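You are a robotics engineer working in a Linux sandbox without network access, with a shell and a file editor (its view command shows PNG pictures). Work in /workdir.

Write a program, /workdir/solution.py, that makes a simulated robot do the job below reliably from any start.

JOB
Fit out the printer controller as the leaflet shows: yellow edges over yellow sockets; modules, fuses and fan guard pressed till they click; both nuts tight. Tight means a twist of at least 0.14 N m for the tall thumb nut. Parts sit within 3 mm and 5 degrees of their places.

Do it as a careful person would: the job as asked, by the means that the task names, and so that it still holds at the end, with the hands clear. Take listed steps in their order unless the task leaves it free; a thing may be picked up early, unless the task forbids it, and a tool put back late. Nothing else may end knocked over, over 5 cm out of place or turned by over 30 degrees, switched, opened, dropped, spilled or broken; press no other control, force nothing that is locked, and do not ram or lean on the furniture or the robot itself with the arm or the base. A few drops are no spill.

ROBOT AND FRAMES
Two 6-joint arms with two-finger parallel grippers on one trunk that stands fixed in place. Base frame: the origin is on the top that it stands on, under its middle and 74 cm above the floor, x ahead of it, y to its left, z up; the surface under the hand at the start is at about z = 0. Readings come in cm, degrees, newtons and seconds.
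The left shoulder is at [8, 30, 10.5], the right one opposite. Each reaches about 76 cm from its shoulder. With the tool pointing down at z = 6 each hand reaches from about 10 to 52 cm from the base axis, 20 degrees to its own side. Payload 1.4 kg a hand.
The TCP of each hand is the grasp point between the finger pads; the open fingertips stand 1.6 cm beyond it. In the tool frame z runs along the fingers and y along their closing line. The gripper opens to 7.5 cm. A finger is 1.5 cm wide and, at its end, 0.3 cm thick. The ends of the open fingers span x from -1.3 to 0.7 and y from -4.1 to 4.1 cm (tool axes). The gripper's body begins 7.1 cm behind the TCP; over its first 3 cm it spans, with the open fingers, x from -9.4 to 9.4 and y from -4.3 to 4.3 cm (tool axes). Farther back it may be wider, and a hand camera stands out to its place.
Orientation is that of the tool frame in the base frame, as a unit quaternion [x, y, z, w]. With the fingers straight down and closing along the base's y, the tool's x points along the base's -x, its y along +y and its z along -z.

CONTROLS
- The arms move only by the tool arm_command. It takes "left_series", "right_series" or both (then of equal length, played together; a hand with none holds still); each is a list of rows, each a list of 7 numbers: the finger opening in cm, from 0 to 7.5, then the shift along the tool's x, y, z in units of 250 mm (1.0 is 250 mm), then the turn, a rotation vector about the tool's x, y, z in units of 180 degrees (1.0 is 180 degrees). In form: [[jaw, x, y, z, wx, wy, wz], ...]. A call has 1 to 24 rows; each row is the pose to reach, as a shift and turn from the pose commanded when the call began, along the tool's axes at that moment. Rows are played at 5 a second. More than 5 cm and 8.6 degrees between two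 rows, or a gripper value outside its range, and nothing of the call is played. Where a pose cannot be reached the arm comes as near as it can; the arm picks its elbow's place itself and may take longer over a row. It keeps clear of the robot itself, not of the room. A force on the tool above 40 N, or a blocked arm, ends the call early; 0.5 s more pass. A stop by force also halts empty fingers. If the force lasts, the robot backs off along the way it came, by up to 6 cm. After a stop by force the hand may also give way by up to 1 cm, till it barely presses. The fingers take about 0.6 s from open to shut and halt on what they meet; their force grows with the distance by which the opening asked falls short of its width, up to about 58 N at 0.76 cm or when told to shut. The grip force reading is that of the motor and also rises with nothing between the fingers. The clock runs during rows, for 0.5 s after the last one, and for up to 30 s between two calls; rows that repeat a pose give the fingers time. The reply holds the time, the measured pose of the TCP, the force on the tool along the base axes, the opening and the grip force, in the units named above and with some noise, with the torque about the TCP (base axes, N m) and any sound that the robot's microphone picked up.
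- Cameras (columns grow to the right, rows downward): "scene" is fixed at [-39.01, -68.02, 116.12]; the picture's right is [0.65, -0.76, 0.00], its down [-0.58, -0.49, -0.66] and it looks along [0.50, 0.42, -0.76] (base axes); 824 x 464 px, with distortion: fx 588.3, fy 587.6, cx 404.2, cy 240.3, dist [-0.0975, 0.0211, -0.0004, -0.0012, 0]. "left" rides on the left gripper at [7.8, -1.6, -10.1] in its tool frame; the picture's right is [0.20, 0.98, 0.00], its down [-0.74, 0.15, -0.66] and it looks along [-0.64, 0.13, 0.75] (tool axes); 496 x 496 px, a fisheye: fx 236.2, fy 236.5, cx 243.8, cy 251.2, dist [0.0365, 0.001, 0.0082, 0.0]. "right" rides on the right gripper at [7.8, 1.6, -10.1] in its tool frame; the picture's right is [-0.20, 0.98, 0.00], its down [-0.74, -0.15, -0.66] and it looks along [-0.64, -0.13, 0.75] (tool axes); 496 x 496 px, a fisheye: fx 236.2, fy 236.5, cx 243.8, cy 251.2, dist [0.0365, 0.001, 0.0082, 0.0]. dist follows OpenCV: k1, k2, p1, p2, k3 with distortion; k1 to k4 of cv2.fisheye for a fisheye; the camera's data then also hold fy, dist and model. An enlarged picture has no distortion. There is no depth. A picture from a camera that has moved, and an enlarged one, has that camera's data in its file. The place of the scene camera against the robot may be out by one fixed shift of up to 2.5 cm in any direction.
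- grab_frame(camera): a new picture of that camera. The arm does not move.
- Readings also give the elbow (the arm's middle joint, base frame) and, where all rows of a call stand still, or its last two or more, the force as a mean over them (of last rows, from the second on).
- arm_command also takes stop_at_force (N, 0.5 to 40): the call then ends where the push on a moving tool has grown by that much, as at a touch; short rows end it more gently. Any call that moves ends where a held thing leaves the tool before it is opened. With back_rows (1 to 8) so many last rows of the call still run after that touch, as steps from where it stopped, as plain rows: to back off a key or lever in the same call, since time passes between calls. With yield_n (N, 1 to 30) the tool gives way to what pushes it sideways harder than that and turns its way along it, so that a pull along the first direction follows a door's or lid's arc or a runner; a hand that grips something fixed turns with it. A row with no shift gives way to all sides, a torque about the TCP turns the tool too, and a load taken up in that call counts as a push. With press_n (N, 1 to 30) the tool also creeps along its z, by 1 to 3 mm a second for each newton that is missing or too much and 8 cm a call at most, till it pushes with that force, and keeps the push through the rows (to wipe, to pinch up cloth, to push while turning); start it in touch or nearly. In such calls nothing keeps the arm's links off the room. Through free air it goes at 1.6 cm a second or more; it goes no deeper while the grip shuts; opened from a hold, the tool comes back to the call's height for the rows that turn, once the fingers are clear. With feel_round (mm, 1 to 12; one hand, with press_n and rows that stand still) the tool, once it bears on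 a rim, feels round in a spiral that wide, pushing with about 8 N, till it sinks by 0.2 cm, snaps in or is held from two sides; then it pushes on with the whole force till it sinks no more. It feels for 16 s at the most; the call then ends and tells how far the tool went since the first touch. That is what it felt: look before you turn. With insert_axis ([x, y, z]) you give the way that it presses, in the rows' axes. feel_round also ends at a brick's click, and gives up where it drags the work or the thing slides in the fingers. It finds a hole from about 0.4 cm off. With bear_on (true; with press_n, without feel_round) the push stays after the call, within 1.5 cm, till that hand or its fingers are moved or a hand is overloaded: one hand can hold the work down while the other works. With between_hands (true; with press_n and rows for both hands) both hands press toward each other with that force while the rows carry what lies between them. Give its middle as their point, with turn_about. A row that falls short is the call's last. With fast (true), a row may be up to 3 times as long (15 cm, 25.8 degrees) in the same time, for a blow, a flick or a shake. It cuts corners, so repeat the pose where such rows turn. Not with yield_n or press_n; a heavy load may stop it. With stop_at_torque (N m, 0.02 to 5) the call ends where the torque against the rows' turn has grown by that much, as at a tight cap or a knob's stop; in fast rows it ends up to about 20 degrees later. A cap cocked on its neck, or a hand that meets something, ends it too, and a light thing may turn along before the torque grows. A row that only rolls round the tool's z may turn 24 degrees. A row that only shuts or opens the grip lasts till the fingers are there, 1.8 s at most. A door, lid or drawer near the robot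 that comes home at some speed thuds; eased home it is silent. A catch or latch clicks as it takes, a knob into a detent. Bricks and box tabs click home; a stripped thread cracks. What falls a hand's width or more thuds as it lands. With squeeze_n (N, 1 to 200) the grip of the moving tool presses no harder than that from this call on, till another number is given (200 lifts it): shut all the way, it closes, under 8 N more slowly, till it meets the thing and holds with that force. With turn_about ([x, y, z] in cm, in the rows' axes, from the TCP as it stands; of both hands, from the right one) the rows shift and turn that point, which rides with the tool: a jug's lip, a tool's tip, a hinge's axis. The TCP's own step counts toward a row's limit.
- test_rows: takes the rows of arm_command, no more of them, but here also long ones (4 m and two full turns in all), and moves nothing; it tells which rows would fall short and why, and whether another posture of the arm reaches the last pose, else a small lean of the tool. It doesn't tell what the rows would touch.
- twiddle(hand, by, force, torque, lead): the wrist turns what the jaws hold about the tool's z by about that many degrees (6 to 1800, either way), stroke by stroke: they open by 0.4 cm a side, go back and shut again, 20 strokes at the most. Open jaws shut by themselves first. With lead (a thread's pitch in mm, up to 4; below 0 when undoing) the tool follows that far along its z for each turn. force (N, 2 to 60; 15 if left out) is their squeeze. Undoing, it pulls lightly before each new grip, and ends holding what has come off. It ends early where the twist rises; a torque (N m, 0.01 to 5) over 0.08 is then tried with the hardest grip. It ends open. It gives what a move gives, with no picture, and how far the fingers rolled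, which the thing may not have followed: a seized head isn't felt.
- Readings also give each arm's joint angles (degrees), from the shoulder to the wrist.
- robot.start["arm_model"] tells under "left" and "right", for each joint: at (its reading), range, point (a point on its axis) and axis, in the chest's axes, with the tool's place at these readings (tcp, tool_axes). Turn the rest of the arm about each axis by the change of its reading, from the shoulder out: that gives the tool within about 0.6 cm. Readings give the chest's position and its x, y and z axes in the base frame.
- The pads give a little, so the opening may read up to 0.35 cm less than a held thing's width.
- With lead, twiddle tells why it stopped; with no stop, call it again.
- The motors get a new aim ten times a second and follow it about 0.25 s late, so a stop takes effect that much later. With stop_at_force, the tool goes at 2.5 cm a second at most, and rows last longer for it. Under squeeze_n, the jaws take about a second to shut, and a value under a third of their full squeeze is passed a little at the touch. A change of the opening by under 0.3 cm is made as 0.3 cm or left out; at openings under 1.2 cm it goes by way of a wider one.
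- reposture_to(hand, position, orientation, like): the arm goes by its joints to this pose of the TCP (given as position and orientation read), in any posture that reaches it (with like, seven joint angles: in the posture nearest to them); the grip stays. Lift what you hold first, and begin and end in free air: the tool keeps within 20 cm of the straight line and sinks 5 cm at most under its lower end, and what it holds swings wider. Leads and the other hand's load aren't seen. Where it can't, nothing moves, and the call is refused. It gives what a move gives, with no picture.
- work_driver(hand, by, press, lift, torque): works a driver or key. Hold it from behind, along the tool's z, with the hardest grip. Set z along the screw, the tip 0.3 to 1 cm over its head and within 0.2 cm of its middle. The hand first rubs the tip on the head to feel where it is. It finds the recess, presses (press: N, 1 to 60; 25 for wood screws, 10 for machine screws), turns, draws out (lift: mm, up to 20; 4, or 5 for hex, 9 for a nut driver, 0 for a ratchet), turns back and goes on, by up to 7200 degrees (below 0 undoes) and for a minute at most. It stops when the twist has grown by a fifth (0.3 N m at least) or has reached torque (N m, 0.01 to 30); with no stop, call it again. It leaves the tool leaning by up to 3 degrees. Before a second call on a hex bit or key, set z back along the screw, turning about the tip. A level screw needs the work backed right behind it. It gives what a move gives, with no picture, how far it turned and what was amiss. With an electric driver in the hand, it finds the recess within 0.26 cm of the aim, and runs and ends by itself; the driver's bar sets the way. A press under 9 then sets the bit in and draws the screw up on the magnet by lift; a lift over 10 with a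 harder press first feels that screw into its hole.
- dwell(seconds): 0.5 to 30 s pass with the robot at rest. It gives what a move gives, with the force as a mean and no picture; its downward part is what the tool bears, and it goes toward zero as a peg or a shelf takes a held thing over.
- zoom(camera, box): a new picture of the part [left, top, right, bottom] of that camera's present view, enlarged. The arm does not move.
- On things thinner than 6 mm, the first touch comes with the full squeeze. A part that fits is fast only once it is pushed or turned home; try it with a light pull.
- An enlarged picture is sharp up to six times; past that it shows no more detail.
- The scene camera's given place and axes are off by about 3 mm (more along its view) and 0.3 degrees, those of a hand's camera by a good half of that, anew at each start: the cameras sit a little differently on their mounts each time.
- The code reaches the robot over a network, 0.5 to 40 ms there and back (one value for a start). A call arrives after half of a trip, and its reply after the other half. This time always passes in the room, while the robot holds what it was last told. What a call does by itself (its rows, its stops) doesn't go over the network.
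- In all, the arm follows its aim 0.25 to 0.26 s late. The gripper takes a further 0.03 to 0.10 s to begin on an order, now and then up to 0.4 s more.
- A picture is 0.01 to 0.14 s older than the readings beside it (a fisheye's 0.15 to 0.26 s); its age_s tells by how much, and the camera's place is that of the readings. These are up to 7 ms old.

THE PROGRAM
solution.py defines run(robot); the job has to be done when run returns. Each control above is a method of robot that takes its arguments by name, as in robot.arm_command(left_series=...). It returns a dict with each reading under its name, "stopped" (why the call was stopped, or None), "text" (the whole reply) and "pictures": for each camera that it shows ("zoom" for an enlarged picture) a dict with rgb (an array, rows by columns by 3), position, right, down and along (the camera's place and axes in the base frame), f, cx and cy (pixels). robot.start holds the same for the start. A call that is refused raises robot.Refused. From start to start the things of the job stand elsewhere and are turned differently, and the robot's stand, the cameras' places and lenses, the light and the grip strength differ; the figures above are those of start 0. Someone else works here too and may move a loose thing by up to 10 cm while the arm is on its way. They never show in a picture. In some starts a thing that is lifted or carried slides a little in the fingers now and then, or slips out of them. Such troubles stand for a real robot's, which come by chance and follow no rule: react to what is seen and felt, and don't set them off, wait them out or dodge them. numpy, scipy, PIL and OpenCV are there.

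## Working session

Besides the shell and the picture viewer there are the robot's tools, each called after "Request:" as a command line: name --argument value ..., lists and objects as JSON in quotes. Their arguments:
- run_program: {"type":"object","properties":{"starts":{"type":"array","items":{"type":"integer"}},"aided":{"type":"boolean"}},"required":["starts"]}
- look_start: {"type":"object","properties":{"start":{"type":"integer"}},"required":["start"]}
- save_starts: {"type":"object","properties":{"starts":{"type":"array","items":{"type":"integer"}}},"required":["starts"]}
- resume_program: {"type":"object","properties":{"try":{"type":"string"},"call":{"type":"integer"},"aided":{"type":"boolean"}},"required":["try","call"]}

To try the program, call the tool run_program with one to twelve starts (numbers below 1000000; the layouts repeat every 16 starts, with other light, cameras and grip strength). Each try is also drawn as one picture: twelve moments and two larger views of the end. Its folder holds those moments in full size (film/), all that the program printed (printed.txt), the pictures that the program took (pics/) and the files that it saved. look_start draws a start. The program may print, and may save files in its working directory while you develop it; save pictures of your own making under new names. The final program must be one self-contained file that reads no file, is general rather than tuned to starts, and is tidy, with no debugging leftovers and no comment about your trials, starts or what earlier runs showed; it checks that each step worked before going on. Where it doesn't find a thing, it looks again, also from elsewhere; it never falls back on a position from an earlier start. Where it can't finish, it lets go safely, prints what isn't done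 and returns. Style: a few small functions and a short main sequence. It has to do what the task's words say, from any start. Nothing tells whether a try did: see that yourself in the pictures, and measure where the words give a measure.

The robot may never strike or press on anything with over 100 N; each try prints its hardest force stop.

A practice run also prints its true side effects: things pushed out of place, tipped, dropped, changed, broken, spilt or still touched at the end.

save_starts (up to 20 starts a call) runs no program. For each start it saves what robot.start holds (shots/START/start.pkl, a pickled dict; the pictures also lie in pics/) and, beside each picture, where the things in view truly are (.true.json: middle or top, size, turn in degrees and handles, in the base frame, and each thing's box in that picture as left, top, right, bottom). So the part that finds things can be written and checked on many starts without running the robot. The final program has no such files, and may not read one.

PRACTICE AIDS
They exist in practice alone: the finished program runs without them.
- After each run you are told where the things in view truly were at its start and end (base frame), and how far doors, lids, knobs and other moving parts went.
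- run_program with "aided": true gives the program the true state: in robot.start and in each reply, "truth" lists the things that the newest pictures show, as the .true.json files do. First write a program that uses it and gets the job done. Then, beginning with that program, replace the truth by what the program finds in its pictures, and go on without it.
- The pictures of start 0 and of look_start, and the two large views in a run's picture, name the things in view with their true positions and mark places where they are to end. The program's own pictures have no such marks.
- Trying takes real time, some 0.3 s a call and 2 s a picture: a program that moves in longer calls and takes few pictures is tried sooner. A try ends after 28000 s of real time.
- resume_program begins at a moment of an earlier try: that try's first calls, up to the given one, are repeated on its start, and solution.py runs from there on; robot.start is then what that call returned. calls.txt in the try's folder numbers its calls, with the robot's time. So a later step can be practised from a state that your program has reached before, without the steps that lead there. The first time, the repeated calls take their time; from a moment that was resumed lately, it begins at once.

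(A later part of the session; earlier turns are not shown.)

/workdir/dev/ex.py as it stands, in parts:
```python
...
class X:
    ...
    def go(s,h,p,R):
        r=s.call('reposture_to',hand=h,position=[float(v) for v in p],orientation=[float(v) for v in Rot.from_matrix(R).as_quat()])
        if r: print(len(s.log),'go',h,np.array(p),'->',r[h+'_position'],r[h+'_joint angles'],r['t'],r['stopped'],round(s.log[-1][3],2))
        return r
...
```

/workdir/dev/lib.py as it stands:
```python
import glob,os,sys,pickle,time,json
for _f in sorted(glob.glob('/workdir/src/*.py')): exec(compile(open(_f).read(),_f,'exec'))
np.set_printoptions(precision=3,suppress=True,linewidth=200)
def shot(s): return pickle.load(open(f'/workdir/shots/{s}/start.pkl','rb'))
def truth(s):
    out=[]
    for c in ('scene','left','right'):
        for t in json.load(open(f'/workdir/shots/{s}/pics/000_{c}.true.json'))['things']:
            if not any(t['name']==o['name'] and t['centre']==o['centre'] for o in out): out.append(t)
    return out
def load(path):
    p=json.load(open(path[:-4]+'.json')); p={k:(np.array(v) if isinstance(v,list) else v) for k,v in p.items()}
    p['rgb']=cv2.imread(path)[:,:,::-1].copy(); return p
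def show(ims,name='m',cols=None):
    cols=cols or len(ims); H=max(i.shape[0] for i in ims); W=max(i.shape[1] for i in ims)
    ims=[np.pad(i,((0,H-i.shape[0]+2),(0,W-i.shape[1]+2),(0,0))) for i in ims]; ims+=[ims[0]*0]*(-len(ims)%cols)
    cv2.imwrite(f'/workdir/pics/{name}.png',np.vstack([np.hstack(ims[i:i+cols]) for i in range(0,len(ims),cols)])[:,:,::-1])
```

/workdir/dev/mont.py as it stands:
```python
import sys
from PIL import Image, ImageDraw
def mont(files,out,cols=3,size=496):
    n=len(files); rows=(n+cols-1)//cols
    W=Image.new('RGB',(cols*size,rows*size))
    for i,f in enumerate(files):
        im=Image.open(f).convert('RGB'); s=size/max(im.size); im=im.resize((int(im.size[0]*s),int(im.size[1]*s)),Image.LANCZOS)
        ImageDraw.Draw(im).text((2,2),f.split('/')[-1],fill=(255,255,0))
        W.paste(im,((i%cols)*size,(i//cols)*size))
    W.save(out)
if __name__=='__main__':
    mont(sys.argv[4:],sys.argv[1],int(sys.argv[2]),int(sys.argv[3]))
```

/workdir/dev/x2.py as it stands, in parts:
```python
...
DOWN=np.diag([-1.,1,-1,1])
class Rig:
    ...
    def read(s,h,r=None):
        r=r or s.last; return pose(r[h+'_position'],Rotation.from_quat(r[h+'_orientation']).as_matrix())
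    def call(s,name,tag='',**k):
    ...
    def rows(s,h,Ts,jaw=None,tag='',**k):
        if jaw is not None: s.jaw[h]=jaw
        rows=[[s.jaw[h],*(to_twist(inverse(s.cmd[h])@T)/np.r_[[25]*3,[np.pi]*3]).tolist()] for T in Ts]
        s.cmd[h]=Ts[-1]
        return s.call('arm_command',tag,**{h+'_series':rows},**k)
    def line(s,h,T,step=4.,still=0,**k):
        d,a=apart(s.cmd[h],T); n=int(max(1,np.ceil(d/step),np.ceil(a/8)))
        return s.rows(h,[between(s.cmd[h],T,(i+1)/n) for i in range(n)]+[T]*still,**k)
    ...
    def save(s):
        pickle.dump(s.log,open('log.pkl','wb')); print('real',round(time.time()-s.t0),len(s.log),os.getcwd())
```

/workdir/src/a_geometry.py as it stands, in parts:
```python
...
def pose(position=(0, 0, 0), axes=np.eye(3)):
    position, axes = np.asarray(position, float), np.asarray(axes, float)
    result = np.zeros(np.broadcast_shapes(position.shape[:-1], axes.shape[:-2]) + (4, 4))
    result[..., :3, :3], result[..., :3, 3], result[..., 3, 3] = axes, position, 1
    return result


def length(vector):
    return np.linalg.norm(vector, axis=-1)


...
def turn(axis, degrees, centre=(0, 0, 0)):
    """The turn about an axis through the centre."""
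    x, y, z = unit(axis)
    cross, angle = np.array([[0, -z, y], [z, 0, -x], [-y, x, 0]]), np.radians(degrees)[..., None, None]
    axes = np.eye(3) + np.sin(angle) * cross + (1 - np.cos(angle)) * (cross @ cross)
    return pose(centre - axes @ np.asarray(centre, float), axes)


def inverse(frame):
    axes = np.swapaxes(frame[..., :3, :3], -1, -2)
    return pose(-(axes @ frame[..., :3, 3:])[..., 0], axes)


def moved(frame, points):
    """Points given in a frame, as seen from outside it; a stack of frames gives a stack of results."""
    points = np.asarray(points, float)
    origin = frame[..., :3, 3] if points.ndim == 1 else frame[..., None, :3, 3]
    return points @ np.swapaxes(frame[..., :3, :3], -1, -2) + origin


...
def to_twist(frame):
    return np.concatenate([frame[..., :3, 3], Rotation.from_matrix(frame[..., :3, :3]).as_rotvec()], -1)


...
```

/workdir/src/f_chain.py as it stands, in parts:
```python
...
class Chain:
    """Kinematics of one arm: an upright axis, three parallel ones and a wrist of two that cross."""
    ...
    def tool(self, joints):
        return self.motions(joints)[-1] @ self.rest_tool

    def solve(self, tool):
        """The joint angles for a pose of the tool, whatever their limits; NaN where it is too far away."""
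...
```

```bash
cd /workdir; cat > /tmp/t.py <<'E'
import sys; sys.path.insert(0,'/workdir/dev')
from x2 import *
np.set_printoptions(precision=2,suppress=True,linewidth=200)
L=pickle.load(open('runs/009_start0/log.pkl','rb')); st=pickle.load(open('runs/009_start0/start.pkl','rb'))
ch={h:Chain(st['arm_model'][h],np.array([0,0,10.5])) for h in ('left','right')}
def rd(l,h): r=l['reply']; return pose(r[h+'_position'],Rotation.from_quat(r[h+'_orientation']).as_matrix())
h='left'; pc=None
for i,l in enumerate(L):
    if l['tag']=='frd' :
        c=ch[h].solve(l['cmd'][h]); q=ch[h].solve(rd(l,h)); q0=ch[h].solve(rd(L[i-1],h))
        if pc is not None and i%100<40: print('dc',c-pc,'lag',c-q,'late',q-q0, 'p',l['cmd'][h][:3,3]-rd(l,h)[:3,3])
        pc=c
print([ (l['name'][:3],round(l['real'],1)) for l in L[50:56]+L[100:112]])
h='right'
for l in L[102:]:
    if 'right_position' in l.get('reply',{}):
        r=l['reply']; print(l['tag'],r['t'],np.array(r[h+'_position']),np.degrees(to_twist(inverse(l['cmd'][h])@rd(l,h))[3:]).round(1),np.array(r[h+'_contact_force']),r[h+'_finger_gap'],r[h+'_grip_force'],r['stopped'],[t for t in r['text'].split('\n') if not t.startswith(('left_','right_','chest','t:'))])
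E
python /tmp/t.py
```

```text
dc [ 0.07 -0.2   0.15  0.07  0.16  0.07] lag [ 0.14 -0.4   0.32 -0.4   0.5   0.57] late [-0.01 -0.01  0.02 -0.    0.   -0.01] p [0.06 0.   0.03]
dc [-0.14  0.49 -1.01  0.51  0.2  -0.07] lag [ 0.01  0.06 -0.58  0.12  0.22  0.52] late [-0.01 -0.05  0.04 -0.09  0.07 -0.01] p [ 0.21 -0.12  0.18]
dc [-0.49 -1.34  1.63 -1.05 -0.47 -0.69] lag [-0.06 -0.24  0.08 -0.36 -0.13 -0.1 ] late [-0.02 -0.1   0.11 -0.17 -0.03 -0.02] p [ 0.1  -0.07  0.07]
dc [ 1.15 -0.76 -0.02  1.11  1.2   0.93] lag [ 0.24 -0.17 -0.06  0.32  0.45  0.43] late [ 0.01  0.   -0.01  0.07  0.09  0.01] p [-0.09  0.04  0.11]
dc [-0.04  0.07 -0.09  0.01 -0.04 -0.06] lag [ 0.2  -0.09 -0.12  0.31  0.41  0.38] late [ 0.   -0.   -0.02  0.02  0.    0.  ] p [-0.06  0.03  0.1 ]
dc [-0.05 -0.06  0.19 -0.34 -0.08 -0.22] lag [-0.01 -0.12  0.1  -0.08  0.17  0.11] late [ 0.05  0.06 -0.08  0.08  0.09  0.05] p [0.02 0.04 0.01]
dc [-0.01  0.01  0.18  0.15 -0.17 -0.43] lag [ 0.18  0.2  -0.35  0.28  0.23 -0.12] late [-0.   -0.03  0.06 -0.03 -0.   -0.  ] p [ 0.01 -0.03  0.04]
dc [ 0.24 -0.86  1.47 -0.18  0.49 -0.03] lag [ 0.13 -0.07  0.03 -0.08  0.35 -0.21] late [ 0.03  0.01 -0.06  0.11  0.09  0.03] p [0.03 0.03 0.  ]
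dc [-1.25  0.15  0.32 -2.09 -0.16 -0.27] lag [ 0.03 -0.04  0.2  -0.58  0.26 -0.24] late [ 0.03 -0.06  0.09 -0.28  0.04 -0.09] p [ 0.16 -0.02 -0.1 ]
dc [ 0.04  0.14 -0.05 -0.04  0.    0.06] lag [ 0.07  0.14  0.05 -0.4   0.3  -0.18] late [-0.02  0.01  0.03 -0.04 -0.   -0.02] p [ 0.15 -0.02 -0.12]
dc [ 0.1  -0.07  0.18  0.06  0.18  0.03] lag [-0.02  0.11  0.   -0.21  0.38 -0.11] late [ 0.2  -0.    0.11 -0.05  0.1  -0.03] p [ 0.14  0.06 -0.08]
dc [ 0.41  0.11  0.36 -0.36  0.29  0.21] lag [ 0.19  0.23 -0.24 -0.06  0.58  0.01] late [ 0.04  0.    0.   -0.1   0.07 -0.07] p [ 0.14 -0.02 -0.05]
dc [-0.69 -0.56  0.75 -0.06  0.25 -0.01] lag [-0.18 -0.3   0.42 -0.16  0.07 -0.01] late [ 0.01 -0.06  0.04 -0.01  0.16  0.01] p [-0.03  0.16 -0.02]
dc [-1.31  0.35  0.09 -1.79 -1.18 -3.3 ] lag [ 0.02 -0.01  0.23 -0.55 -0.36 -0.42] late [-0.05  0.05 -0.04 -0.14 -0.2  -0.51] p [ 0.04 -0.13 -0.1 ]
dc [-0.03  0.02 -0.06  0.1   0.02 -0.08] lag [-0.02  0.02  0.13 -0.42 -0.34 -0.51] late [ 0.01 -0.02  0.04 -0.03  0.    0.01] p [ 0.05 -0.1  -0.07]
dc [ 0.17  0.17 -0.42  0.42  0.1   0.09] lag [ 0.11  0.19 -0.28 -0.   -0.24 -0.45] late [-0.01  0.02 -0.02  0.   -0.   -0.01] p [ 0.04 -0.14  0.02]
dc [ 0.42  0.34 -0.25  0.02  0.32  0.36] lag [ 0.18  0.35 -0.2   0.06 -0.05 -0.1 ] late [ 0.01  0.01 -0.02  0.    0.    0.01] p [-0.02 -0.11 -0.09]
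dc [-0.61  1.19 -2.08  1.01 -0.16 -0.52] lag [-0.02  0.55 -0.51  0.56 -0.22 -0.44] late [ 0.03 -0.07  0.04  0.09  0.1   0.03] p [-0.03 -0.01 -0.05]
dc [-0.81 -0.13  0.58 -1.37 -0.33 -1.82] lag [-0.01  0.14  0.16 -0.43 -0.14 -0.5 ] late [-0.01  0.02 -0.02  0.   -0.   -0.01] p [ 0.07 -0.06 -0.15]
[('arm', 0.7), ('dwe', 0.8), ('arm', 0.9), ('dwe', 0.8), ('arm', 1.7), ('dwe', 0.8), ('arm', 0.9), ('dwe', 0.8), ('rep', 0.9), ('arm', 1.1), ('arm', 3.2), ('dwe', 0.9), ('zoo', 1.1), ('arm', 2.7), ('dwe', 1.6), ('zoo', 0.8), ('arm', 2.5), ('dwe', 0.8)]
 99.1 [ 39.52 -18.29   6.34] [ 0.3  1.6 -2.1] [-0.8  0.5  0.8] 7.5 0.0 None []
shut 100.4 [ 39.86 -17.98   6.14] [-0.2  0.1 -0.5] [-1.3 -0.8  0.3] 0.0 44.0 None ["right joints allow a turn about the tool's z of: [100.0, -140.0]"]
touch 103.2 [ 39.94 -17.95   1.69] [-0.3  0.2 -0.5] [-3.2 -0.9 -0.4] 0.0 44.2 stopped in row 12 (right hand): the force on the tool changed by as much as was asked; the commanded pose now lies on the row's line, as far along as the tool got ["right joints allow a turn about the tool's z of: [100.0, -140.0]", "stopped in row 12 (right hand): the force on the tool changed by as much as was asked; the commanded pose now lies on the row's line, as far along as the tool got"]
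d 104.2 [ 39.91 -17.94   1.67] [-0.2  0.1 -0.5] [2.2 0.6 2.6] 0.0 44.3 None []
press5 107.2 [ 39.94 -17.92   1.6 ] [-0.2  0.  -0.5] [3.4 1.4 7.7] 0.0 44.6 None ["right joints allow a turn about the tool's z of: [100.0, -140.0]"]
d 108.2 [ 39.94 -17.92   1.6 ] [-0.2  0.  -0.5] [3.4 1.5 7.6] 0.0 44.3 None []
press12 111.1 [ 39.92 -17.9    1.54] [-0.3 -0.1 -0.5] [ 2.7  1.  11.8] 0.0 44.4 None ["right joints allow a turn about the tool's z of: [100.0, -140.0]"]
d 112.1 [ 39.92 -17.9    1.54] [-0.3 -0.1 -0.5] [ 2.1  1.6 10.6] 0.0 44.1 None []
press20 115.1 [ 39.9  -17.97   1.4 ] [-0.3 -0.2 -0.5] [ 3.   0.7 21. ] 0.0 44.9 None ["right joints allow a turn about the tool's z of: [100.0, -140.0]"]
d 116.1 [ 39.9  -17.97   1.4 ] [-0.3 -0.2 -0.5] [ 2.8  0.8 19.3] 0.0 44.8 None []
press30 119.0 [ 39.67 -17.99   1.04] [-0.3  0.1 -0.5] [ 4.   1.  29.2] 0.0 44.5 None ["right joints allow a turn about the tool's z of: [100.0, -140.0]"]
d 120.0 [ 39.67 -17.98   1.04] [-0.3  0.1 -0.5] [ 4.1  0.9 29.2] 0.0 44.1 None []
up 120.8 [ 40.39 -17.8    3.15] [-0.5 -0.8 -0.5] [ 0.2  0.4 -1.2] 0.0 44.9 None ["right joints allow a turn about the tool's z of: [100.0, -140.0]"]
d 121.8 [ 40.08 -17.95   3.26] [-0.2  0.  -0.5] [ 0.7  0.7 -1. ] 0.0 44.8 None []
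 122.5 [ 40.29 -17.79   5.68] [-0.5 -0.6 -0.6] [-0.5  0.  -0.8] 0.0 44.5 None []
plain1 124.6 [ 39.85 -18.01   2.24] [-0.1  0.1 -0.3] [-0.8 -0.8  0.1] 0.0 44.8 None ["right joints allow a turn about the tool's z of: [100.0, -140.0]"]
d 125.6 [ 39.87 -17.95   2.16] [-0.2  0.  -0.5] [0.1 0.  1.7] 0.0 44.3 None []
plain2 126.5 [ 39.86 -17.94   1.55] [-0.2  0.1 -0.5] [ 2.7  1.2 12.1] 0.0 44.1 None ["right joints allow a turn about the tool's z of: [100.0, -140.0]"]
d 127.6 [ 39.86 -17.93   1.54] [-0.2  0.1 -0.5] [ 2.6  1.7 11.9] 0.0 44.7 None []
plain3 128.5 [ 39.62 -17.98   1.2 ] [ 0.   0.5 -0.5] [ 2.7 -0.6 25. ] 0.0 44.4 None ["right joints allow a turn about the tool's z of: [100.0, -140.0]"]
d 129.5 [ 39.63 -17.99   1.2 ] [-0.1  0.5 -0.5] [ 2.9  1.1 24.8] 0.0 44.4 None []
plain4 130.4 [ 39.48 -18.04   0.72] [-0.1  0.5 -0.3] [ 5.1  0.9 34.7] 0.0 44.1 None ["right joints allow a turn about the tool's z of: [100.0, -140.0]"]
d 131.4 [ 39.48 -18.03   0.71] [-0.1  0.5 -0.3] [ 5.1  0.4 35. ] 0.0 44.9 None []
plain5 132.3 [ 39.76 -17.96   1.43] [-0.3 -0.5 -0.5] [ 1.3 -0.2 16.4] 0.0 0.1 stopped in row 2 (right hand): the force on the tool passed its limit at 46 N (the readings are from after the stop); the commanded pose is now the measured one ["right joints allow a turn about the tool's z of: [100.0, -140.0]", 'stops so far: 1, the hardest at 46 N', 'stopped in row 2 (right hand): the force on the tool passed its limit at 46 N (the readings are from after the stop); the commanded pose is now the measured one']
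d 133.3 [ 39.73 -17.98   1.44] [-0.5 -0.3 -0.5] [ 1.5 -0.3 14.6] 0.0 0.1 None ['stops so far: 1, the hardest at 46 N']
up 134.5 [ 40.11 -17.85   9.33] [-0.6 -0.6 -0.6] [ 0.7 -0.4 -0.2] 0.0 0.1 None ["right joints allow a turn about the tool's z of: [100.0, -140.0]", 'stops so far: 1, the hardest at 46 N']
 135.3 [ 38.22 -24.77  11.82] [ 0.1 -0.1  1.1] [1.1 0.  0.7] 0.0 0.0 None ['stops so far: 1, the hardest at 46 N']
A 138.4 [ 38.16 -24.92  11.86] [0.1 0.1 0.5] [ 0.3 -0.7 -0.8] 0.0 0.1 None ["left joints allow a turn about the tool's z of: [220.0, -10.0]", 'stops so far: 1, the hardest at 46 N']
B 141.2 [33.92 -8.   17.99] [1.5 1.8 0.4] [0.3 0.2 0.6] 2.01 0.0 None ["right joints allow a turn about the tool's z of: [100.0, -130.0]", 'stops so far: 1, the hardest at 46 N']
in8 142.5 [34.82 -6.05 17.81] [ 0.   0.8 -0.1] [-1.2 -0.4 -1.8] 2.01 0.2 None ["right joints allow a turn about the tool's z of: [100.0, -130.0]", 'stops so far: 1, the hardest at 46 N']
d 143.5 [34.9  -6.05 17.86] [ 0.1  0.6 -0.1] [-1.5 -0.8 -0.4] 2.01 0.0 None ['stops so far: 1, the hardest at 46 N']
in6 144.8 [36.1  -4.49 17.4 ] [ 0.1  0.8 -0.1] [-0.8 -1.8  0.2] 2.01 0.0 None ["right joints allow a turn about the tool's z of: [100.0, -130.0]", 'stops so far: 1, the hardest at 46 N']
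d 145.8 [36.14 -4.5  17.44] [ 0.   0.7 -0.2] [-1.7 -1.3 -0.7] 2.01 0.1 None ['stops so far: 1, the hardest at 46 N']
in5 146.8 [36.75 -3.84 17.08] [ 0.   0.8 -0.1] [-1.4 -1.7 -1.4] 2.01 0.1 None ["right joints allow a turn about the tool's z of: [100.0, -130.0]", 'stops so far: 1, the hardest at 46 N']
d 147.8 [36.78 -3.81 17.12] [ 0.1  0.6 -0.1] [-1.8 -1.1 -0.4] 2.01 0.0 None ['stops so far: 1, the hardest at 46 N']
in4 148.7 [37.37 -3.1  16.87] [ 0.   0.7 -0.2] [-2.  -1.9 -0.8] 2.01 0.1 None ["right joints allow a turn about the tool's z of: [100.0, -130.0]", 'stops so far: 1, the hardest at 46 N']
d 149.7 [37.37 -3.02 16.87] [ 0.   0.6 -0.2] [-0.4 -1.1  0. ] 2.01 0.1 None ['stops so far: 1, the hardest at 46 N']
in3 150.6 [37.93 -2.4  16.52] [ 0.1  0.8 -0.2] [-1.6 -0.4 -0.3] 2.01 0.0 None ["right joints allow a turn about the tool's z of: [100.0, -130.0]", 'stops so far: 1, the hardest at 46 N']
d 151.6 [37.96 -2.38 16.57] [ 0.   0.6 -0.2] [-0.5 -2.3 -0.3] 2.01 0.0 None ['stops so far: 1, the hardest at 46 N']
in2.5 152.4 [38.18 -2.   16.38] [ 0.   0.7 -0.2] [-2.1 -2.4  0.6] 2.01 0.1 None ["right joints allow a turn about the tool's z of: [100.0, -130.0]", 'stops so far: 1, the hardest at 46 N']
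d 153.4 [38.18 -1.99 16.38] [ 0.   0.7 -0.2] [-1.4 -2.2  0.2] 2.01 0.0 None ['stops so far: 1, the hardest at 46 N']
```

View /workdir/runs/009_start0/film.png

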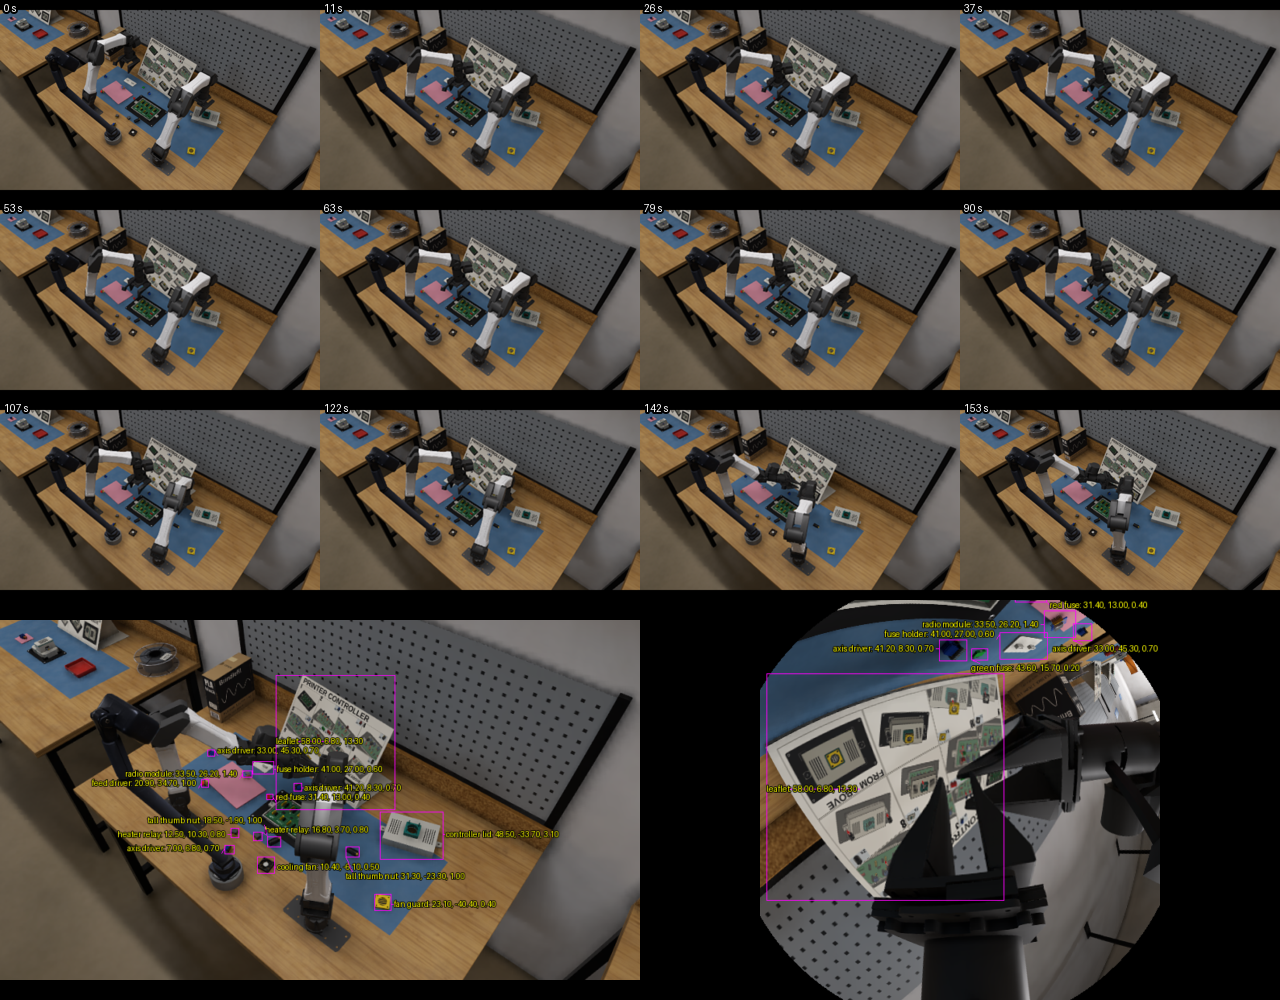

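```bash
cd /workdir; cat > /tmp/t.py <<'E'
import sys; sys.path.insert(0,'/workdir/dev')
from x2 import *
np.set_printoptions(precision=2,suppress=True,linewidth=200)
L=pickle.load(open('runs/009_start0/log.pkl','rb')); st=pickle.load(open('runs/009_start0/start.pkl','rb'))
ch={h:Chain(st['arm_model'][h],np.array([0,0,10.5])) for h in ('left','right')}
def rd(l,h): r=l['reply']; return pose(r[h+'_position'],Rotation.from_quat(r[h+'_orientation']).as_matrix())
h='left'; C=[];Q=[];PC=[];PR=[];J=[];Q0=[]
for i,l in enumerate(L):
    if l['tag']=='frd' :
        C.append(ch[h].solve(l['cmd'][h])); Q.append(ch[h].solve(rd(l,h))); PC.append(l['cmd'][h]); PR.append(rd(l,h)); J.append(np.array(l['reply'][h+'_joint angles'])[JOINTS]); Q0.append(rd(L[i-1],h))
C,Q,PC,PR,J,Q0=map(np.array,(C,Q,PC,PR,J,Q0))
print('ik vs reading',(Q-J).std(0),(Q-J).mean(0))
import matplotlib; matplotlib.use('Agg'); import matplotlib.pyplot as plt
f,a=plt.subplots(3,3,figsize=(15,9)); a=a.ravel()
for k in range(6):
    a[k].plot(np.diff(C[:,k]),(C-Q)[1:,k],'o'); a[k].grid(); a[k].set_title('lag vs dc J%d'%(k+1))
for k in range(3):
    a[6+k].plot(np.diff(PC[:,k,3]),np.diff(PR[:,k,3])-np.diff(PC[:,k,3]),'o'); a[6+k].grid()
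plt.tight_layout(); plt.savefig('pics/m.png',dpi=80)
print('late',np.abs(PR-Q0)[:25,:3,3].max(0),np.abs(PR-Q0)[25:,:3,3].max(0))
E
python /tmp/t.py
```

```text
ik vs reading [0.04 0.06 0.07 0.07 0.06 0.05] [-0.   -0.01  0.   -0.01  0.01  0.01]Traceback (most recent call last):
  File "/tmp/t.py", line 13, in <module>
    import matplotlib; matplotlib.use('Agg'); import matplotlib.pyplot as plt
    ^^^^^^^^^^^^^^^^^
ModuleNotFoundError: No module named 'matplotlib'
```

View /workdir/pics/m.png

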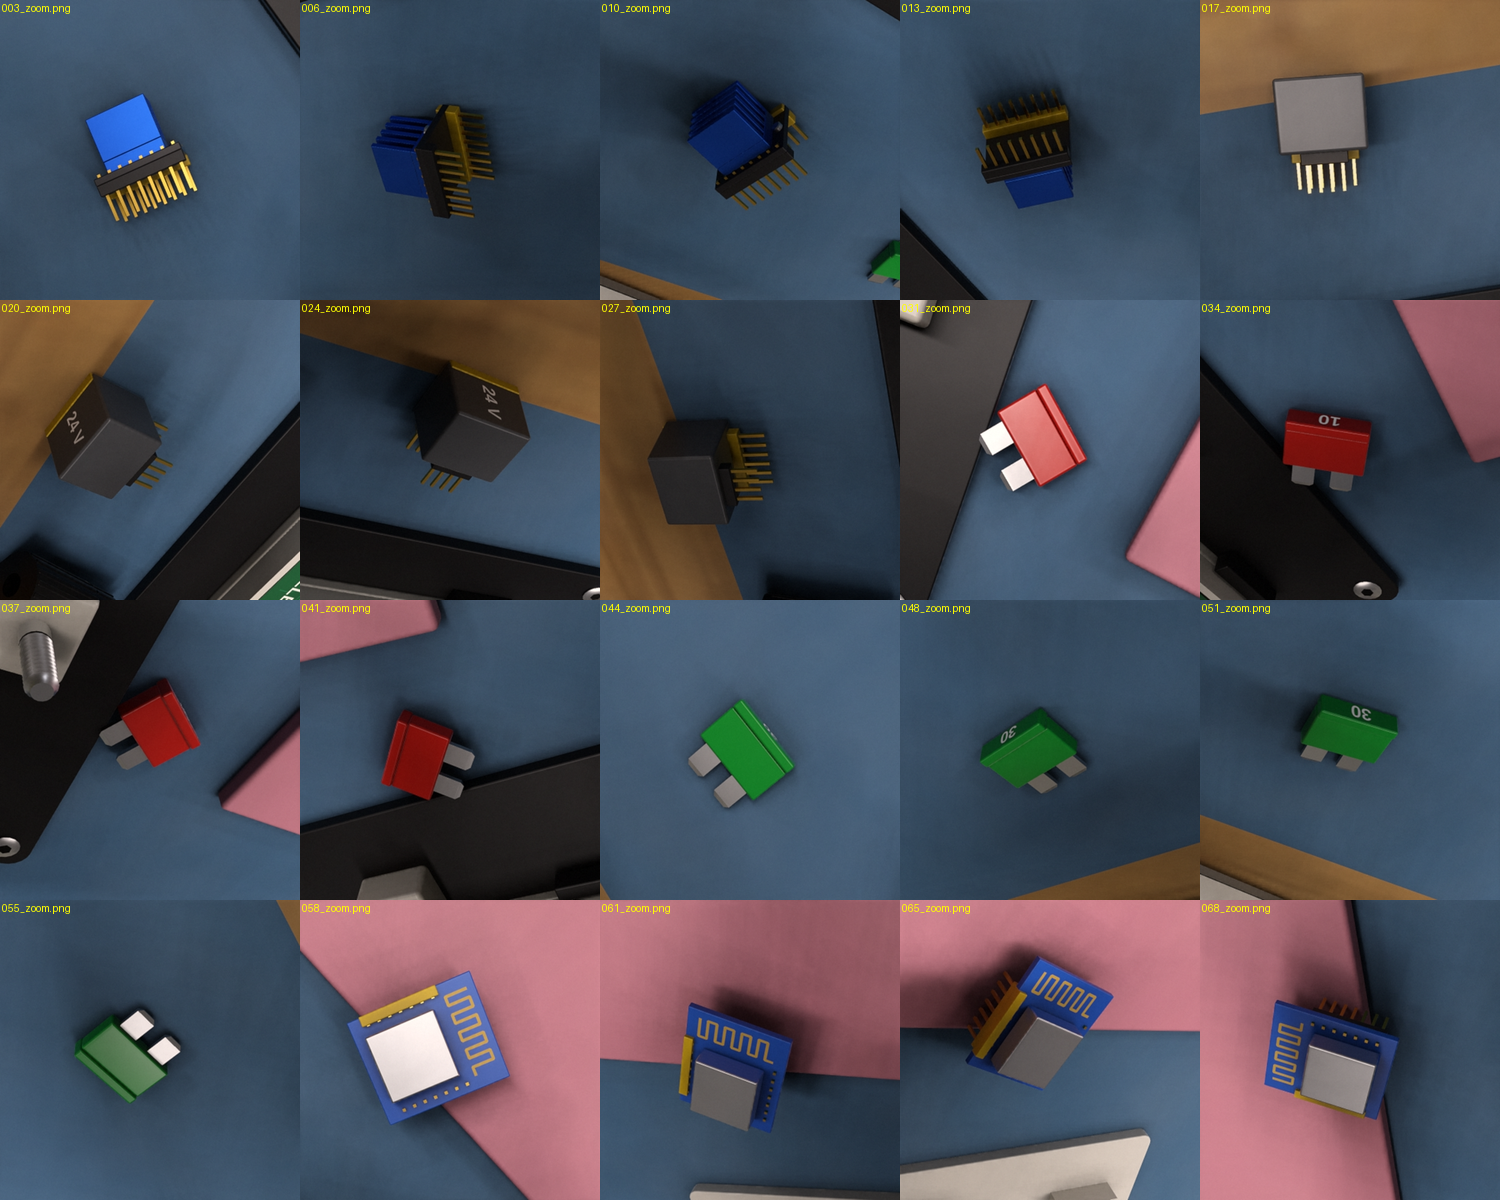

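```bash
cd /workdir; cat >> dev/lib.py <<'E'
def plot(x,ys,title='',size=(300,220),line=False):
    im=np.full((size[1],size[0],3),255,np.uint8); x=np.asarray(x,float); ys=np.atleast_2d(np.asarray(ys,float))
    x0,x1,y0,y1=x.min(),x.max(),np.nanmin(ys),np.nanmax(ys); f=lambda a,b:(int(10+(a-x0)/(x1-x0+1e-9)*(size[0]-20)),int(size[1]-10-(b-y0)/(y1-y0+1e-9)*(size[1]-35)))
    cv2.line(im,f(x0,0),f(x1,0),(180,)*3); cv2.line(im,f(0,y0),f(0,y1),(180,)*3)
    for y,c in zip(ys,[(200,0,0),(0,0,200),(0,150,0),(0,0,0),(200,120,0),(160,0,160)]):
        for i,(a,b) in enumerate(zip(x,y)):
            if np.isfinite(b):
                cv2.circle(im,f(a,b),2,c,-1)
                if line and i: cv2.line(im,f(x[i-1],y[i-1]),f(a,b),c)
    cv2.putText(im,'%s x %.2f..%.2f y %.2f..%.2f'%(title,x0,x1,y0,y1),(2,12),0,.38,(0,0,0)); return im
E
sed -i '/^import matplotlib/,$d' /tmp/t.py; cat >> /tmp/t.py <<'E'
show([plot(np.diff(C[:,k]),(C-Q)[1:,k],'J%d'%(k+1)) for k in range(6)]+[plot(np.diff(PC[:,k,3]),np.diff(PR[:,k,3])-np.diff(PC[:,k,3]),'err') for k in range(3)],cols=3)
print('late',np.abs(PR-Q0)[:25,:3,3].max(0),np.abs(PR-Q0)[25:,:3,3].max(0))
E
python /tmp/t.py
```

```text
ik vs reading [0.04 0.06 0.07 0.07 0.06 0.05] [-0.   -0.01  0.   -0.01  0.01  0.01]
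late [0.13 0.08 0.05] [0.01 0.01 0.01]
```

View /workdir/pics/m.png

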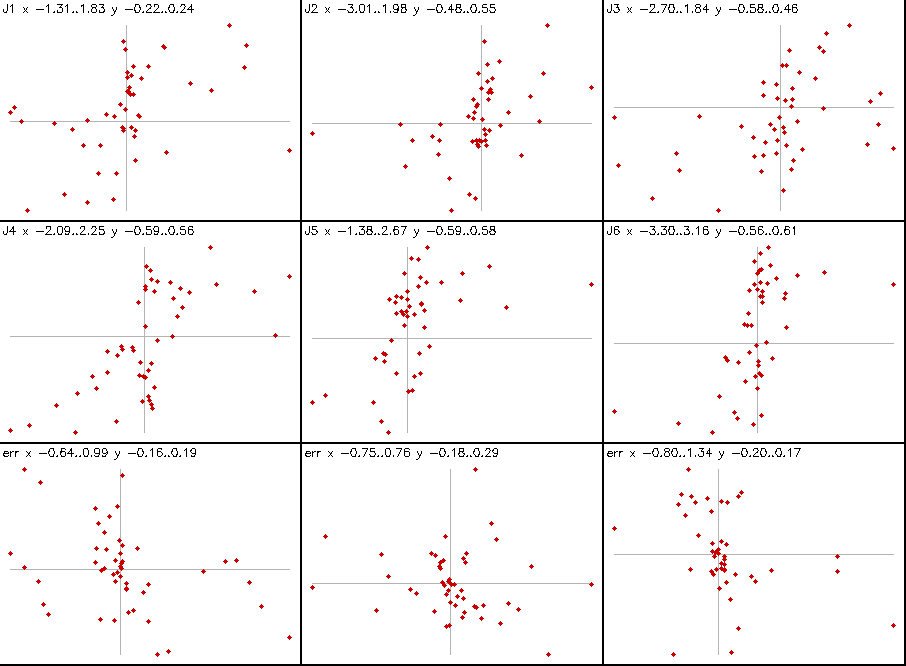

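```bash
cd /workdir; cat > solution.py <<'E'
import sys; sys.path.insert(0,'/workdir/dev')
from x2 import *
def run(robot):
    x=Rig(robot)
    try: go(x)
    finally: x.save()
def go(x):
    rng=np.random.default_rng(0)
    for h,p in (('left',(38,46,9)),('right',(34,-46,9))):
        x.line(h,pose(p)@DOWN@turn(Y,-15),still=2)
        for j in (7.5,4,1.5):
            x.rows(h,[x.cmd[h]]*4,jaw=j,tag='jaw')
            x.call('zoom','finger',camera=h,box=[110,140,370,400])
            if j<7: x.call('zoom','finger',camera=h,box=[175,170,305,300])
    h='left'; T0=pose((30,10,9))@DOWN; c=x.ch[h]
    x.line(h,T0,still=1)
    for i in range(24):
        mode=i%2
        goal=moved(T0,(0,0,1.6))+rng.normal(size=3)*.25
        for it in range(4):
            e=goal-moved(x.read(h),(0,0,1.6))
            x.log[-1].setdefault('errs',[]).append((i,mode,it,e))
            if it==3: break
            if mode==0: T=pose(e)@x.cmd[h]
            else:
                q=c.solve(x.cmd[h]); J=(moved(c.tool(q+.1*np.eye(6)[:3]),(0,0,1.6))-moved(c.tool(q),(0,0,1.6)))/.1
                q[:3]+=np.linalg.solve(J.T,e); T=c.tool(q)@inverse(c.tool(c.solve(x.cmd[h])))@x.cmd[h]
            x.line(h,T,still=1)
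    for i in range(24):
        x.line(h,pose((0,.03*(1 if i<12 else -1),0))@x.cmd[h],tag='ramp')
E
```

```text
(no output)
```

Request:
run_program --starts '[0,19]'

```text
start 0: the program ran to its end; ended at 99 s after 115 calls; force stops 0; side effects: none; picture: runs/010_start0/film.png
truly, at the start (base frame, cm): controller lid middle [48.5, -33.7, 3.1], turned 110.0 degrees; cooling fan middle [10.4, -6.1, 0.5], turned -170.0 degrees; axis driver middle [7.0, 6.8, 0.7], turned 106.0 degrees; axis driver middle [41.2, 8.3, 0.7], turned -105.0 degrees; axis driver middle [33.0, 45.3, 0.7], turned -69.0 degrees; feed driver middle [20.9, 34.7, 1.0], turned -177.0 degrees; heater relay middle [16.8, 3.7, 0.8], turned -5.0 degrees; heater relay middle [12.5, 10.3, 0.8], turned -154.0 degrees; radio module middle [33.5, 26.2, 1.4], turned 63.0 degrees; red fuse middle [31.4, 13.0, 0.4], turned -129.0 degrees; green fuse middle [43.6, 15.7, 0.2], turned -80.0 degrees; fan guard middle [23.1, -40.4, 0.4], turned -151.0 degrees; tall thumb nut middle [18.5, -1.9, 1.0], turned 164.0 degrees; tall thumb nut middle [31.3, -23.3, 1.0], turned 96.0 degrees; fuse holder middle [41.0, 27.0, 0.6], turned -90.0 degrees; parts pad middle [27.7, 26.6, 0.3], turned -96.0 degrees
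truly, at the end (base frame, cm): controller lid middle [48.5, -33.7, 3.1], turned 110.0 degrees; cooling fan middle [10.4, -6.1, 0.5], turned -170.0 degrees; axis driver middle [7.0, 6.8, 0.7], turned 106.0 degrees; axis driver middle [41.2, 8.3, 0.7], turned -105.0 degrees; axis driver middle [33.0, 45.3, 0.7], turned -69.0 degrees; feed driver middle [20.9, 34.7, 1.0], turned -177.0 degrees; heater relay middle [16.8, 3.7, 0.8], turned -5.0 degrees; heater relay middle [12.5, 10.3, 0.8], turned -154.0 degrees; radio module middle [33.5, 26.2, 1.4], turned 63.0 degrees; red fuse middle [31.4, 13.0, 0.4], turned -129.0 degrees; green fuse middle [43.6, 15.7, 0.2], turned -80.0 degrees; fan guard middle [23.1, -40.4, 0.4], turned -151.0 degrees; tall thumb nut middle [18.5, -1.9, 1.0], turned 164.0 degrees; tall thumb nut middle [31.3, -23.3, 1.0], turned 96.0 degrees; parts pad middle [27.7, 26.6, 0.3], turned -96.0 degrees; fuse holder middle [41.0, 27.0, 0.6], turned -90.0 degrees
real 113 115 /workdir/runs/010_start0

start 19: the program ran to its end; ended at 101 s after 115 calls; force stops 0; side effects: none; picture: runs/010_start19/film.png
truly, at the start (base frame, cm): controller lid middle [52.3, -39.3, 3.1], turned -137.0 degrees; cooling fan middle [33.9, -41.5, 0.5], turned 67.0 degrees; axis driver middle [34.5, 15.4, 0.7], turned -131.0 degrees; axis driver middle [48.0, 14.1, 0.7], turned 150.0 degrees; axis driver middle [44.9, 8.7, 0.7], turned 122.0 degrees; feed driver middle [24.8, 12.3, 0.7], turned -61.0 degrees; heater relay middle [52.4, 28.6, 0.8], turned -97.0 degrees; heater relay middle [50.1, -9.4, 0.8], turned 73.0 degrees; radio module middle [18.6, 17.6, 0.8], turned 93.0 degrees; red fuse middle [29.4, 42.1, 0.2], turned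 89.0 degrees; green fuse middle [20.0, 6.1, 0.2], turned -142.0 degrees; fan guard middle [24.9, -23.6, 0.4], turned 13.0 degrees; tall thumb nut middle [17.7, -14.9, 1.0], turned -27.0 degrees; tall thumb nut middle [20.2, -34.5, 1.0], turned 115.0 degrees; parts pad middle [34.0, 27.0, 0.3], turned -90.0 degrees; fuse holder middle [46.0, 27.0, 0.6], turned -90.0 degrees
truly, at the end (base frame, cm): controller lid middle [52.3, -39.3, 3.1], turned -137.0 degrees; cooling fan middle [33.9, -41.5, 0.5], turned 67.0 degrees; axis driver middle [34.5, 15.4, 0.7], turned -131.0 degrees; axis driver middle [48.0, 14.1, 0.7], turned 150.0 degrees; axis driver middle [44.9, 8.7, 0.7], turned 122.0 degrees; feed driver middle [24.8, 12.3, 0.7], turned -61.0 degrees; heater relay middle [52.4, 28.6, 0.8], turned -97.0 degrees; heater relay middle [50.1, -9.4, 0.8], turned 73.0 degrees; radio module middle [18.6, 17.6, 0.8], turned 93.0 degrees; red fuse middle [29.4, 42.1, 0.2], turned 89.0 degrees; green fuse middle [20.0, 6.1, 0.2], turned -142.0 degrees; fan guard middle [24.9, -23.6, 0.4], turned 13.0 degrees; tall thumb nut middle [17.7, -14.9, 1.0], turned -27.0 degrees; tall thumb nut middle [20.2, -34.5, 1.0], turned 115.0 degrees; parts pad middle [34.0, 27.0, 0.3], turned -90.0 degrees; fuse holder middle [46.0, 27.0, 0.6], turned -90.0 degrees
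real 114 115 /workdir/runs/010_start19
```

```bash
cd /workdir; cat > /tmp/t.py <<'E'
import sys; sys.path.insert(0,'/workdir/dev')
from x2 import *
np.set_printoptions(precision=2,suppress=True,linewidth=200)
for r in ('010_start0','010_start19'):
    L=pickle.load(open(f'runs/{r}/log.pkl','rb'))
    E=[e for l in L for e in l.get('errs',[])]
    for m in (0,1):
        print(m,[ (np.median(v).round(2).item(),np.max(v).round(2).item()) for it in range(4) for v in [[length(e[3]) for e in E if e[1]==m and e[2]==it]]])
    R=[l for l in L if l['tag']=='ramp']
    P=np.array([l['reply']['left_position'] for l in R]); print((P-P[0]).T); print(np.array([l['reply']['left_joint angles'] for l in R])[:,[0,5,6]].T)
E
python /tmp/t.py; python dev/mont.py pics/m.png 5 300 $(ls runs/010_start0/pics/*zoom.png)
```

```text
0 [(0.46, 0.81), (0.13, 0.35), (0.08, 0.13), (0.07, 0.12)]
1 [(0.63, 1.02), (0.17, 0.27), (0.11, 0.34), (0.08, 0.16)]
[[ 0.    0.01  0.01  0.01  0.01  0.    0.01  0.    0.   -0.01 -0.08 -0.08 -0.08 -0.05 -0.06 -0.06 -0.06 -0.07 -0.07 -0.03  0.01 -0.04 -0.04 -0.06]
 [ 0.    0.    0.    0.01  0.01  0.05  0.05  0.1   0.11  0.11  0.25  0.25  0.26  0.29  0.27  0.26  0.22  0.22  0.22  0.16  0.11  0.08  0.07  0.04]
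 [ 0.    0.01  0.01  0.01  0.    0.01  0.    0.    0.    0.   -0.13 -0.13 -0.13 -0.12 -0.11 -0.11 -0.12 -0.11 -0.11 -0.11 -0.06 -0.06 -0.05 -0.05]]
[[36.  36.  36.  36.  36.  36.  36.  35.9 35.9 35.9 35.8 35.8 35.8 35.7 35.7 35.7 35.8 35.8 35.8 35.9 35.9 36.  36.  36.1]
 [90.  90.  90.  90.  90.  90.  90.  90.  90.  90.  90.  90.  90.  90.  90.  90.  90.  90.  90.  90.  90.  90.  90.  90. ]
 [31.3 31.3 31.3 31.3 31.3 31.2 31.2 31.2 31.2 31.2 31.  31.  31.  30.9 30.9 30.9 30.9 30.9 30.9 30.9 30.9 30.9 30.9 30.9]]
0 [(0.43, 0.72), (0.13, 0.25), (0.1, 0.13), (0.1, 0.16)]
1 [(0.6, 1.03), (0.17, 0.26), (0.08, 0.24), (0.07, 0.17)]
[[ 0.    0.12  0.1   0.15  0.14  0.09  0.09  0.1   0.1   0.11  0.11  0.1   0.06  0.05  0.01  0.01  0.01  0.06  0.04  0.04  0.05  0.05  0.05  0.04]
 [ 0.   -0.01  0.    0.11  0.12  0.11  0.11  0.15  0.15  0.15  0.29  0.28  0.24  0.23  0.2   0.2   0.2   0.18  0.13  0.13  0.11  0.1   0.1   0.07]
 [ 0.    0.06  0.11  0.09  0.09  0.1   0.1   0.1   0.09  0.08  0.01  0.02  0.03  0.05  0.02  0.02  0.03  0.09  0.09  0.1   0.14  0.14  0.15  0.14]]
[[36.1 36.  36.  35.8 35.8 35.8 35.8 35.8 35.8 35.7 35.5 35.6 35.7 35.7 35.8 35.8 35.8 35.7 35.8 35.8 35.9 35.9 35.9 35.9]
 [90.2 90.2 90.2 90.2 90.2 90.2 90.2 90.2 90.2 90.2 90.2 90.2 90.2 90.2 90.2 90.2 90.2 90.2 90.2 90.2 90.2 90.2 90.2 90.2]
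 [32.7 32.6 32.6 32.5 32.4 32.4 32.4 32.4 32.4 32.4 32.3 32.3 32.3 32.3 32.3 32.3 32.3 32.3 32.3 32.3 32.3 32.3 32.3 32.3]]
```

View /workdir/pics/m.png

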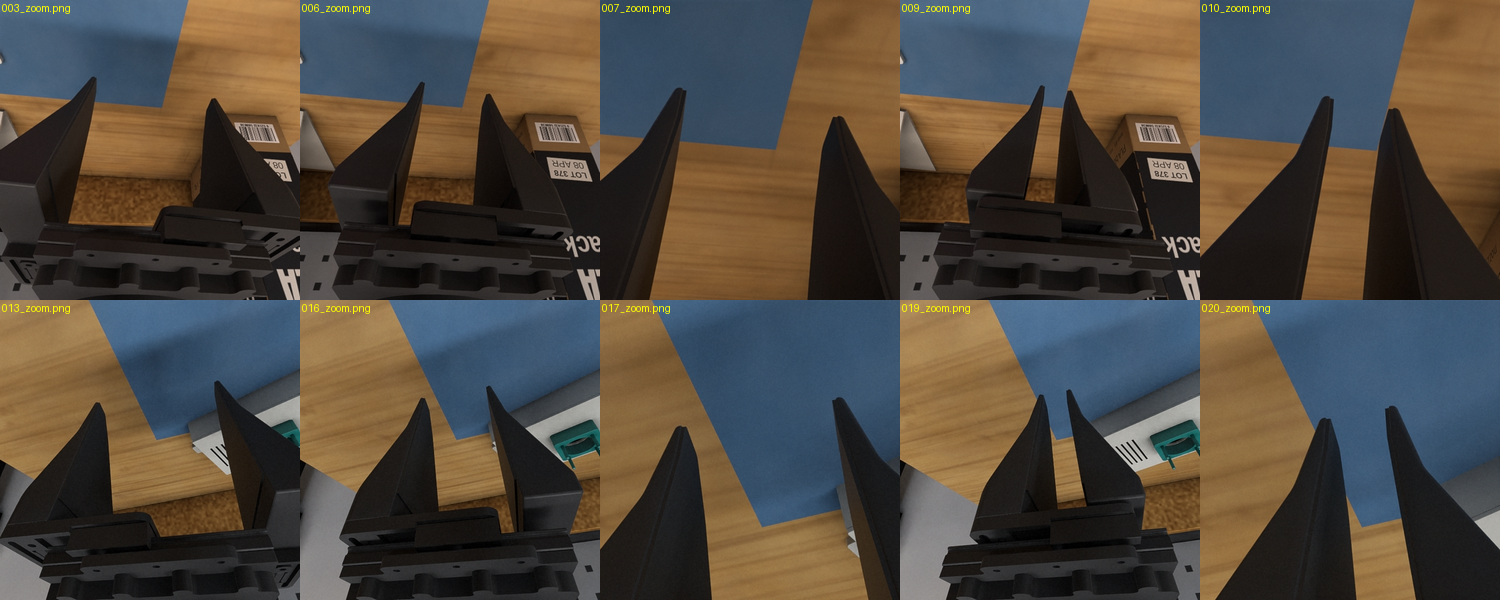

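```bash
cd /workdir; cat > /tmp/t.py <<'E'
import sys; sys.path.insert(0,'/workdir/dev')
from lib import *
names={}
for s in range(16):
    T=truth(s)
    for k in os.listdir('shots'):
        if int(k)%16==s: T+=[t for t in truth(k) if t['name'] not in [u['name'] for u in T]]
    for t in T: names[t['name']]=t['size']
    print(s,[(t['name'][:6],t['centre'][:2],t['yaw']) for t in T if t['size'][0]>9 and t['name']!='parts pad' or t['name']=='leaflet'],'| far',[(t['name'][:6],t['centre'][:2]) for t in T if t['size'][0]<9 and (t['centre'][0]>47 or t['centre'][0]<13 or abs(t['centre'][1])>55)])
print(names)
E
python /tmp/t.py; python dev/mont.py pics/m.png 4 412 $(for i in 0 1 2 3 4 5 6 7 8 9 10 11 12 13 14 15; do echo shots/$i/pics/000_scene.png; done); python - <<'E'
import cv2,numpy as np
im=cv2.imread('/workdir/pics/m.png'); cv2.imwrite('/workdir/pics/m.png',np.vstack([im[i*412:i*412+232] for i in range(4)]))
E
```

```text
0 [('contro', [48.5, -33.7], 110.0), ('fuse h', [41.0, 27.0], -90.0)] | far [('coolin', [10.4, -6.1]), ('axis d', [7.0, 6.8]), ('heater', [12.5, 10.3])]
1 [('contro', [50.4, -56.6], 171.0), ('leafle', [60.2, -24.9], -90.0)] | far [('coolin', [21.4, -65.6]), ('axis d', [12.4, -6.9]), ('fan gu', [30.9, -60.6]), ('filame', [63.0, 40.0])]
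2 [('contro', [44.7, -26.9], -94.0), ('fuse h', [46.0, 27.0], -90.0)] | far [('axis d', [12.4, 7.9]), ('feed d', [58.3, 18.8]), ('heater', [49.4, 2.8]), ('red fu', [56.8, 35.5])]
3 [('contro', [52.3, -39.3], -137.0), ('fuse h', [46.0, 27.0], -90.0), ('leafle', [63.2, 0.9], -90.0)] | far [('axis d', [48.0, 14.1]), ('heater', [52.4, 28.6]), ('heater', [50.1, -9.4])]
4 [('contro', [44.6, -26.8], 1.0), ('fuse h', [46.0, 27.0], -90.0), ('leafle', [62.7, 2.5], -94.0)] | far [('axis d', [12.4, 14.8]), ('tall t', [10.6, -8.5])]
5 [('contro', [54.5, -48.1], -88.0), ('fuse h', [46.0, 17.0], -90.0)] | far []
6 [('contro', [48.5, -14.4], 165.0), ('fuse h', [46.0, 47.0], -90.0), ('leafle', [63.2, 30.1], -84.0)] | far [('axis d', [11.5, 50.5]), ('heater', [59.4, 56.2]), ('red fu', [19.5, 59.7]), ('fan gu', [11.3, 6.9])]
7 [('contro', [35.9, -30.4], 158.0), ('fuse h', [46.0, 37.0], -90.0)] | far [('axis d', [49.1, 46.4]), ('radio ', [56.3, 37.2])]
8 [('contro', [48.8, -24.0], -55.0), ('fuse h', [46.0, 37.0], -90.0), ('leafle', [62.7, 10.5], -89.0)] | far [('axis d', [47.9, 15.2]), ('heater', [52.5, 40.9]), ('tall t', [10.5, 4.5])]
9 [('contro', [51.2, -28.8], -93.0), ('fuse h', [48.8, 22.8], -86.0)] | far [('axis d', [47.1, -5.3]), ('radio ', [57.3, 33.2]), ('fan gu', [12.2, -42.8])]
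10 [('contro', [44.0, -18.0], -90.0), ('fuse h', [46.0, 37.0], -90.0)] | far [('coolin', [10.9, -13.3]), ('feed d', [47.7, 12.5]), ('heater', [48.4, 25.8]), ('red fu', [59.8, 26.7]), ('green ', [56.3, 39.9])]
11 [('contro', [46.7, -30.5], 71.0), ('fuse h', [46.0, 37.0], -90.0)] | far []
12 [('contro', [45.4, -39.5], 12.0), ('fuse h', [46.0, 22.0], -90.0)] | far [('axis d', [49.3, -0.4]), ('heater', [52.6, 31.6]), ('heater', [47.2, -9.5])]
13 [('contro', [41.3, -55.8], 71.0), ('fuse h', [46.0, 17.0], -90.0), ('leafle', [63.6, -12.0], -87.0)] | far [('axis d', [56.7, 26.8]), ('axis d', [52.5, 21.8]), ('radio ', [48.2, 32.0]), ('red fu', [49.1, -12.0])]
14 [('contro', [48.0, -58.5], -17.0), ('fuse h', [46.0, 7.0], -90.0)] | far [('coolin', [12.8, -62.6]), ('radio ', [51.8, 23.6]), ('red fu', [54.6, 12.5]), ('filame', [63.0, 40.0])]
15 [('contro', [39.0, -41.3], -91.0), ('fuse h', [41.0, 17.0], -90.0), ('leafle', [57.4, -19.5], -92.0)] | far [('axis d', [7.7, -0.7]), ('red fu', [60.5, 13.9]), ('tall t', [14.1, -55.8])]
{'controller lid': [20.4, 11.4, 6.2], 'cooling fan': [4.0, 4.0, 1.0], 'axis driver': [1.5, 2.0, 2.3], 'feed driver': [1.5, 2.0, 2.3], 'heater relay': [1.6, 1.9, 2.4], 'radio module': [2.4, 2.9, 1.5], 'red fuse': [1.9, 0.5, 1.9], 'green fuse': [1.9, 0.5, 1.9], 'fan guard': [4.2, 4.2, 0.8], 'tall thumb nut': [1.9, 1.9, 3.8], 'fuse holder': [9.6, 4.4, 1.2], 'parts pad': [20.0, 13.0, 0.6], 'leaflet': [42.0, 19.3, 26.5], 'filament carton': [7.0, 20.5, 20.5]}
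```

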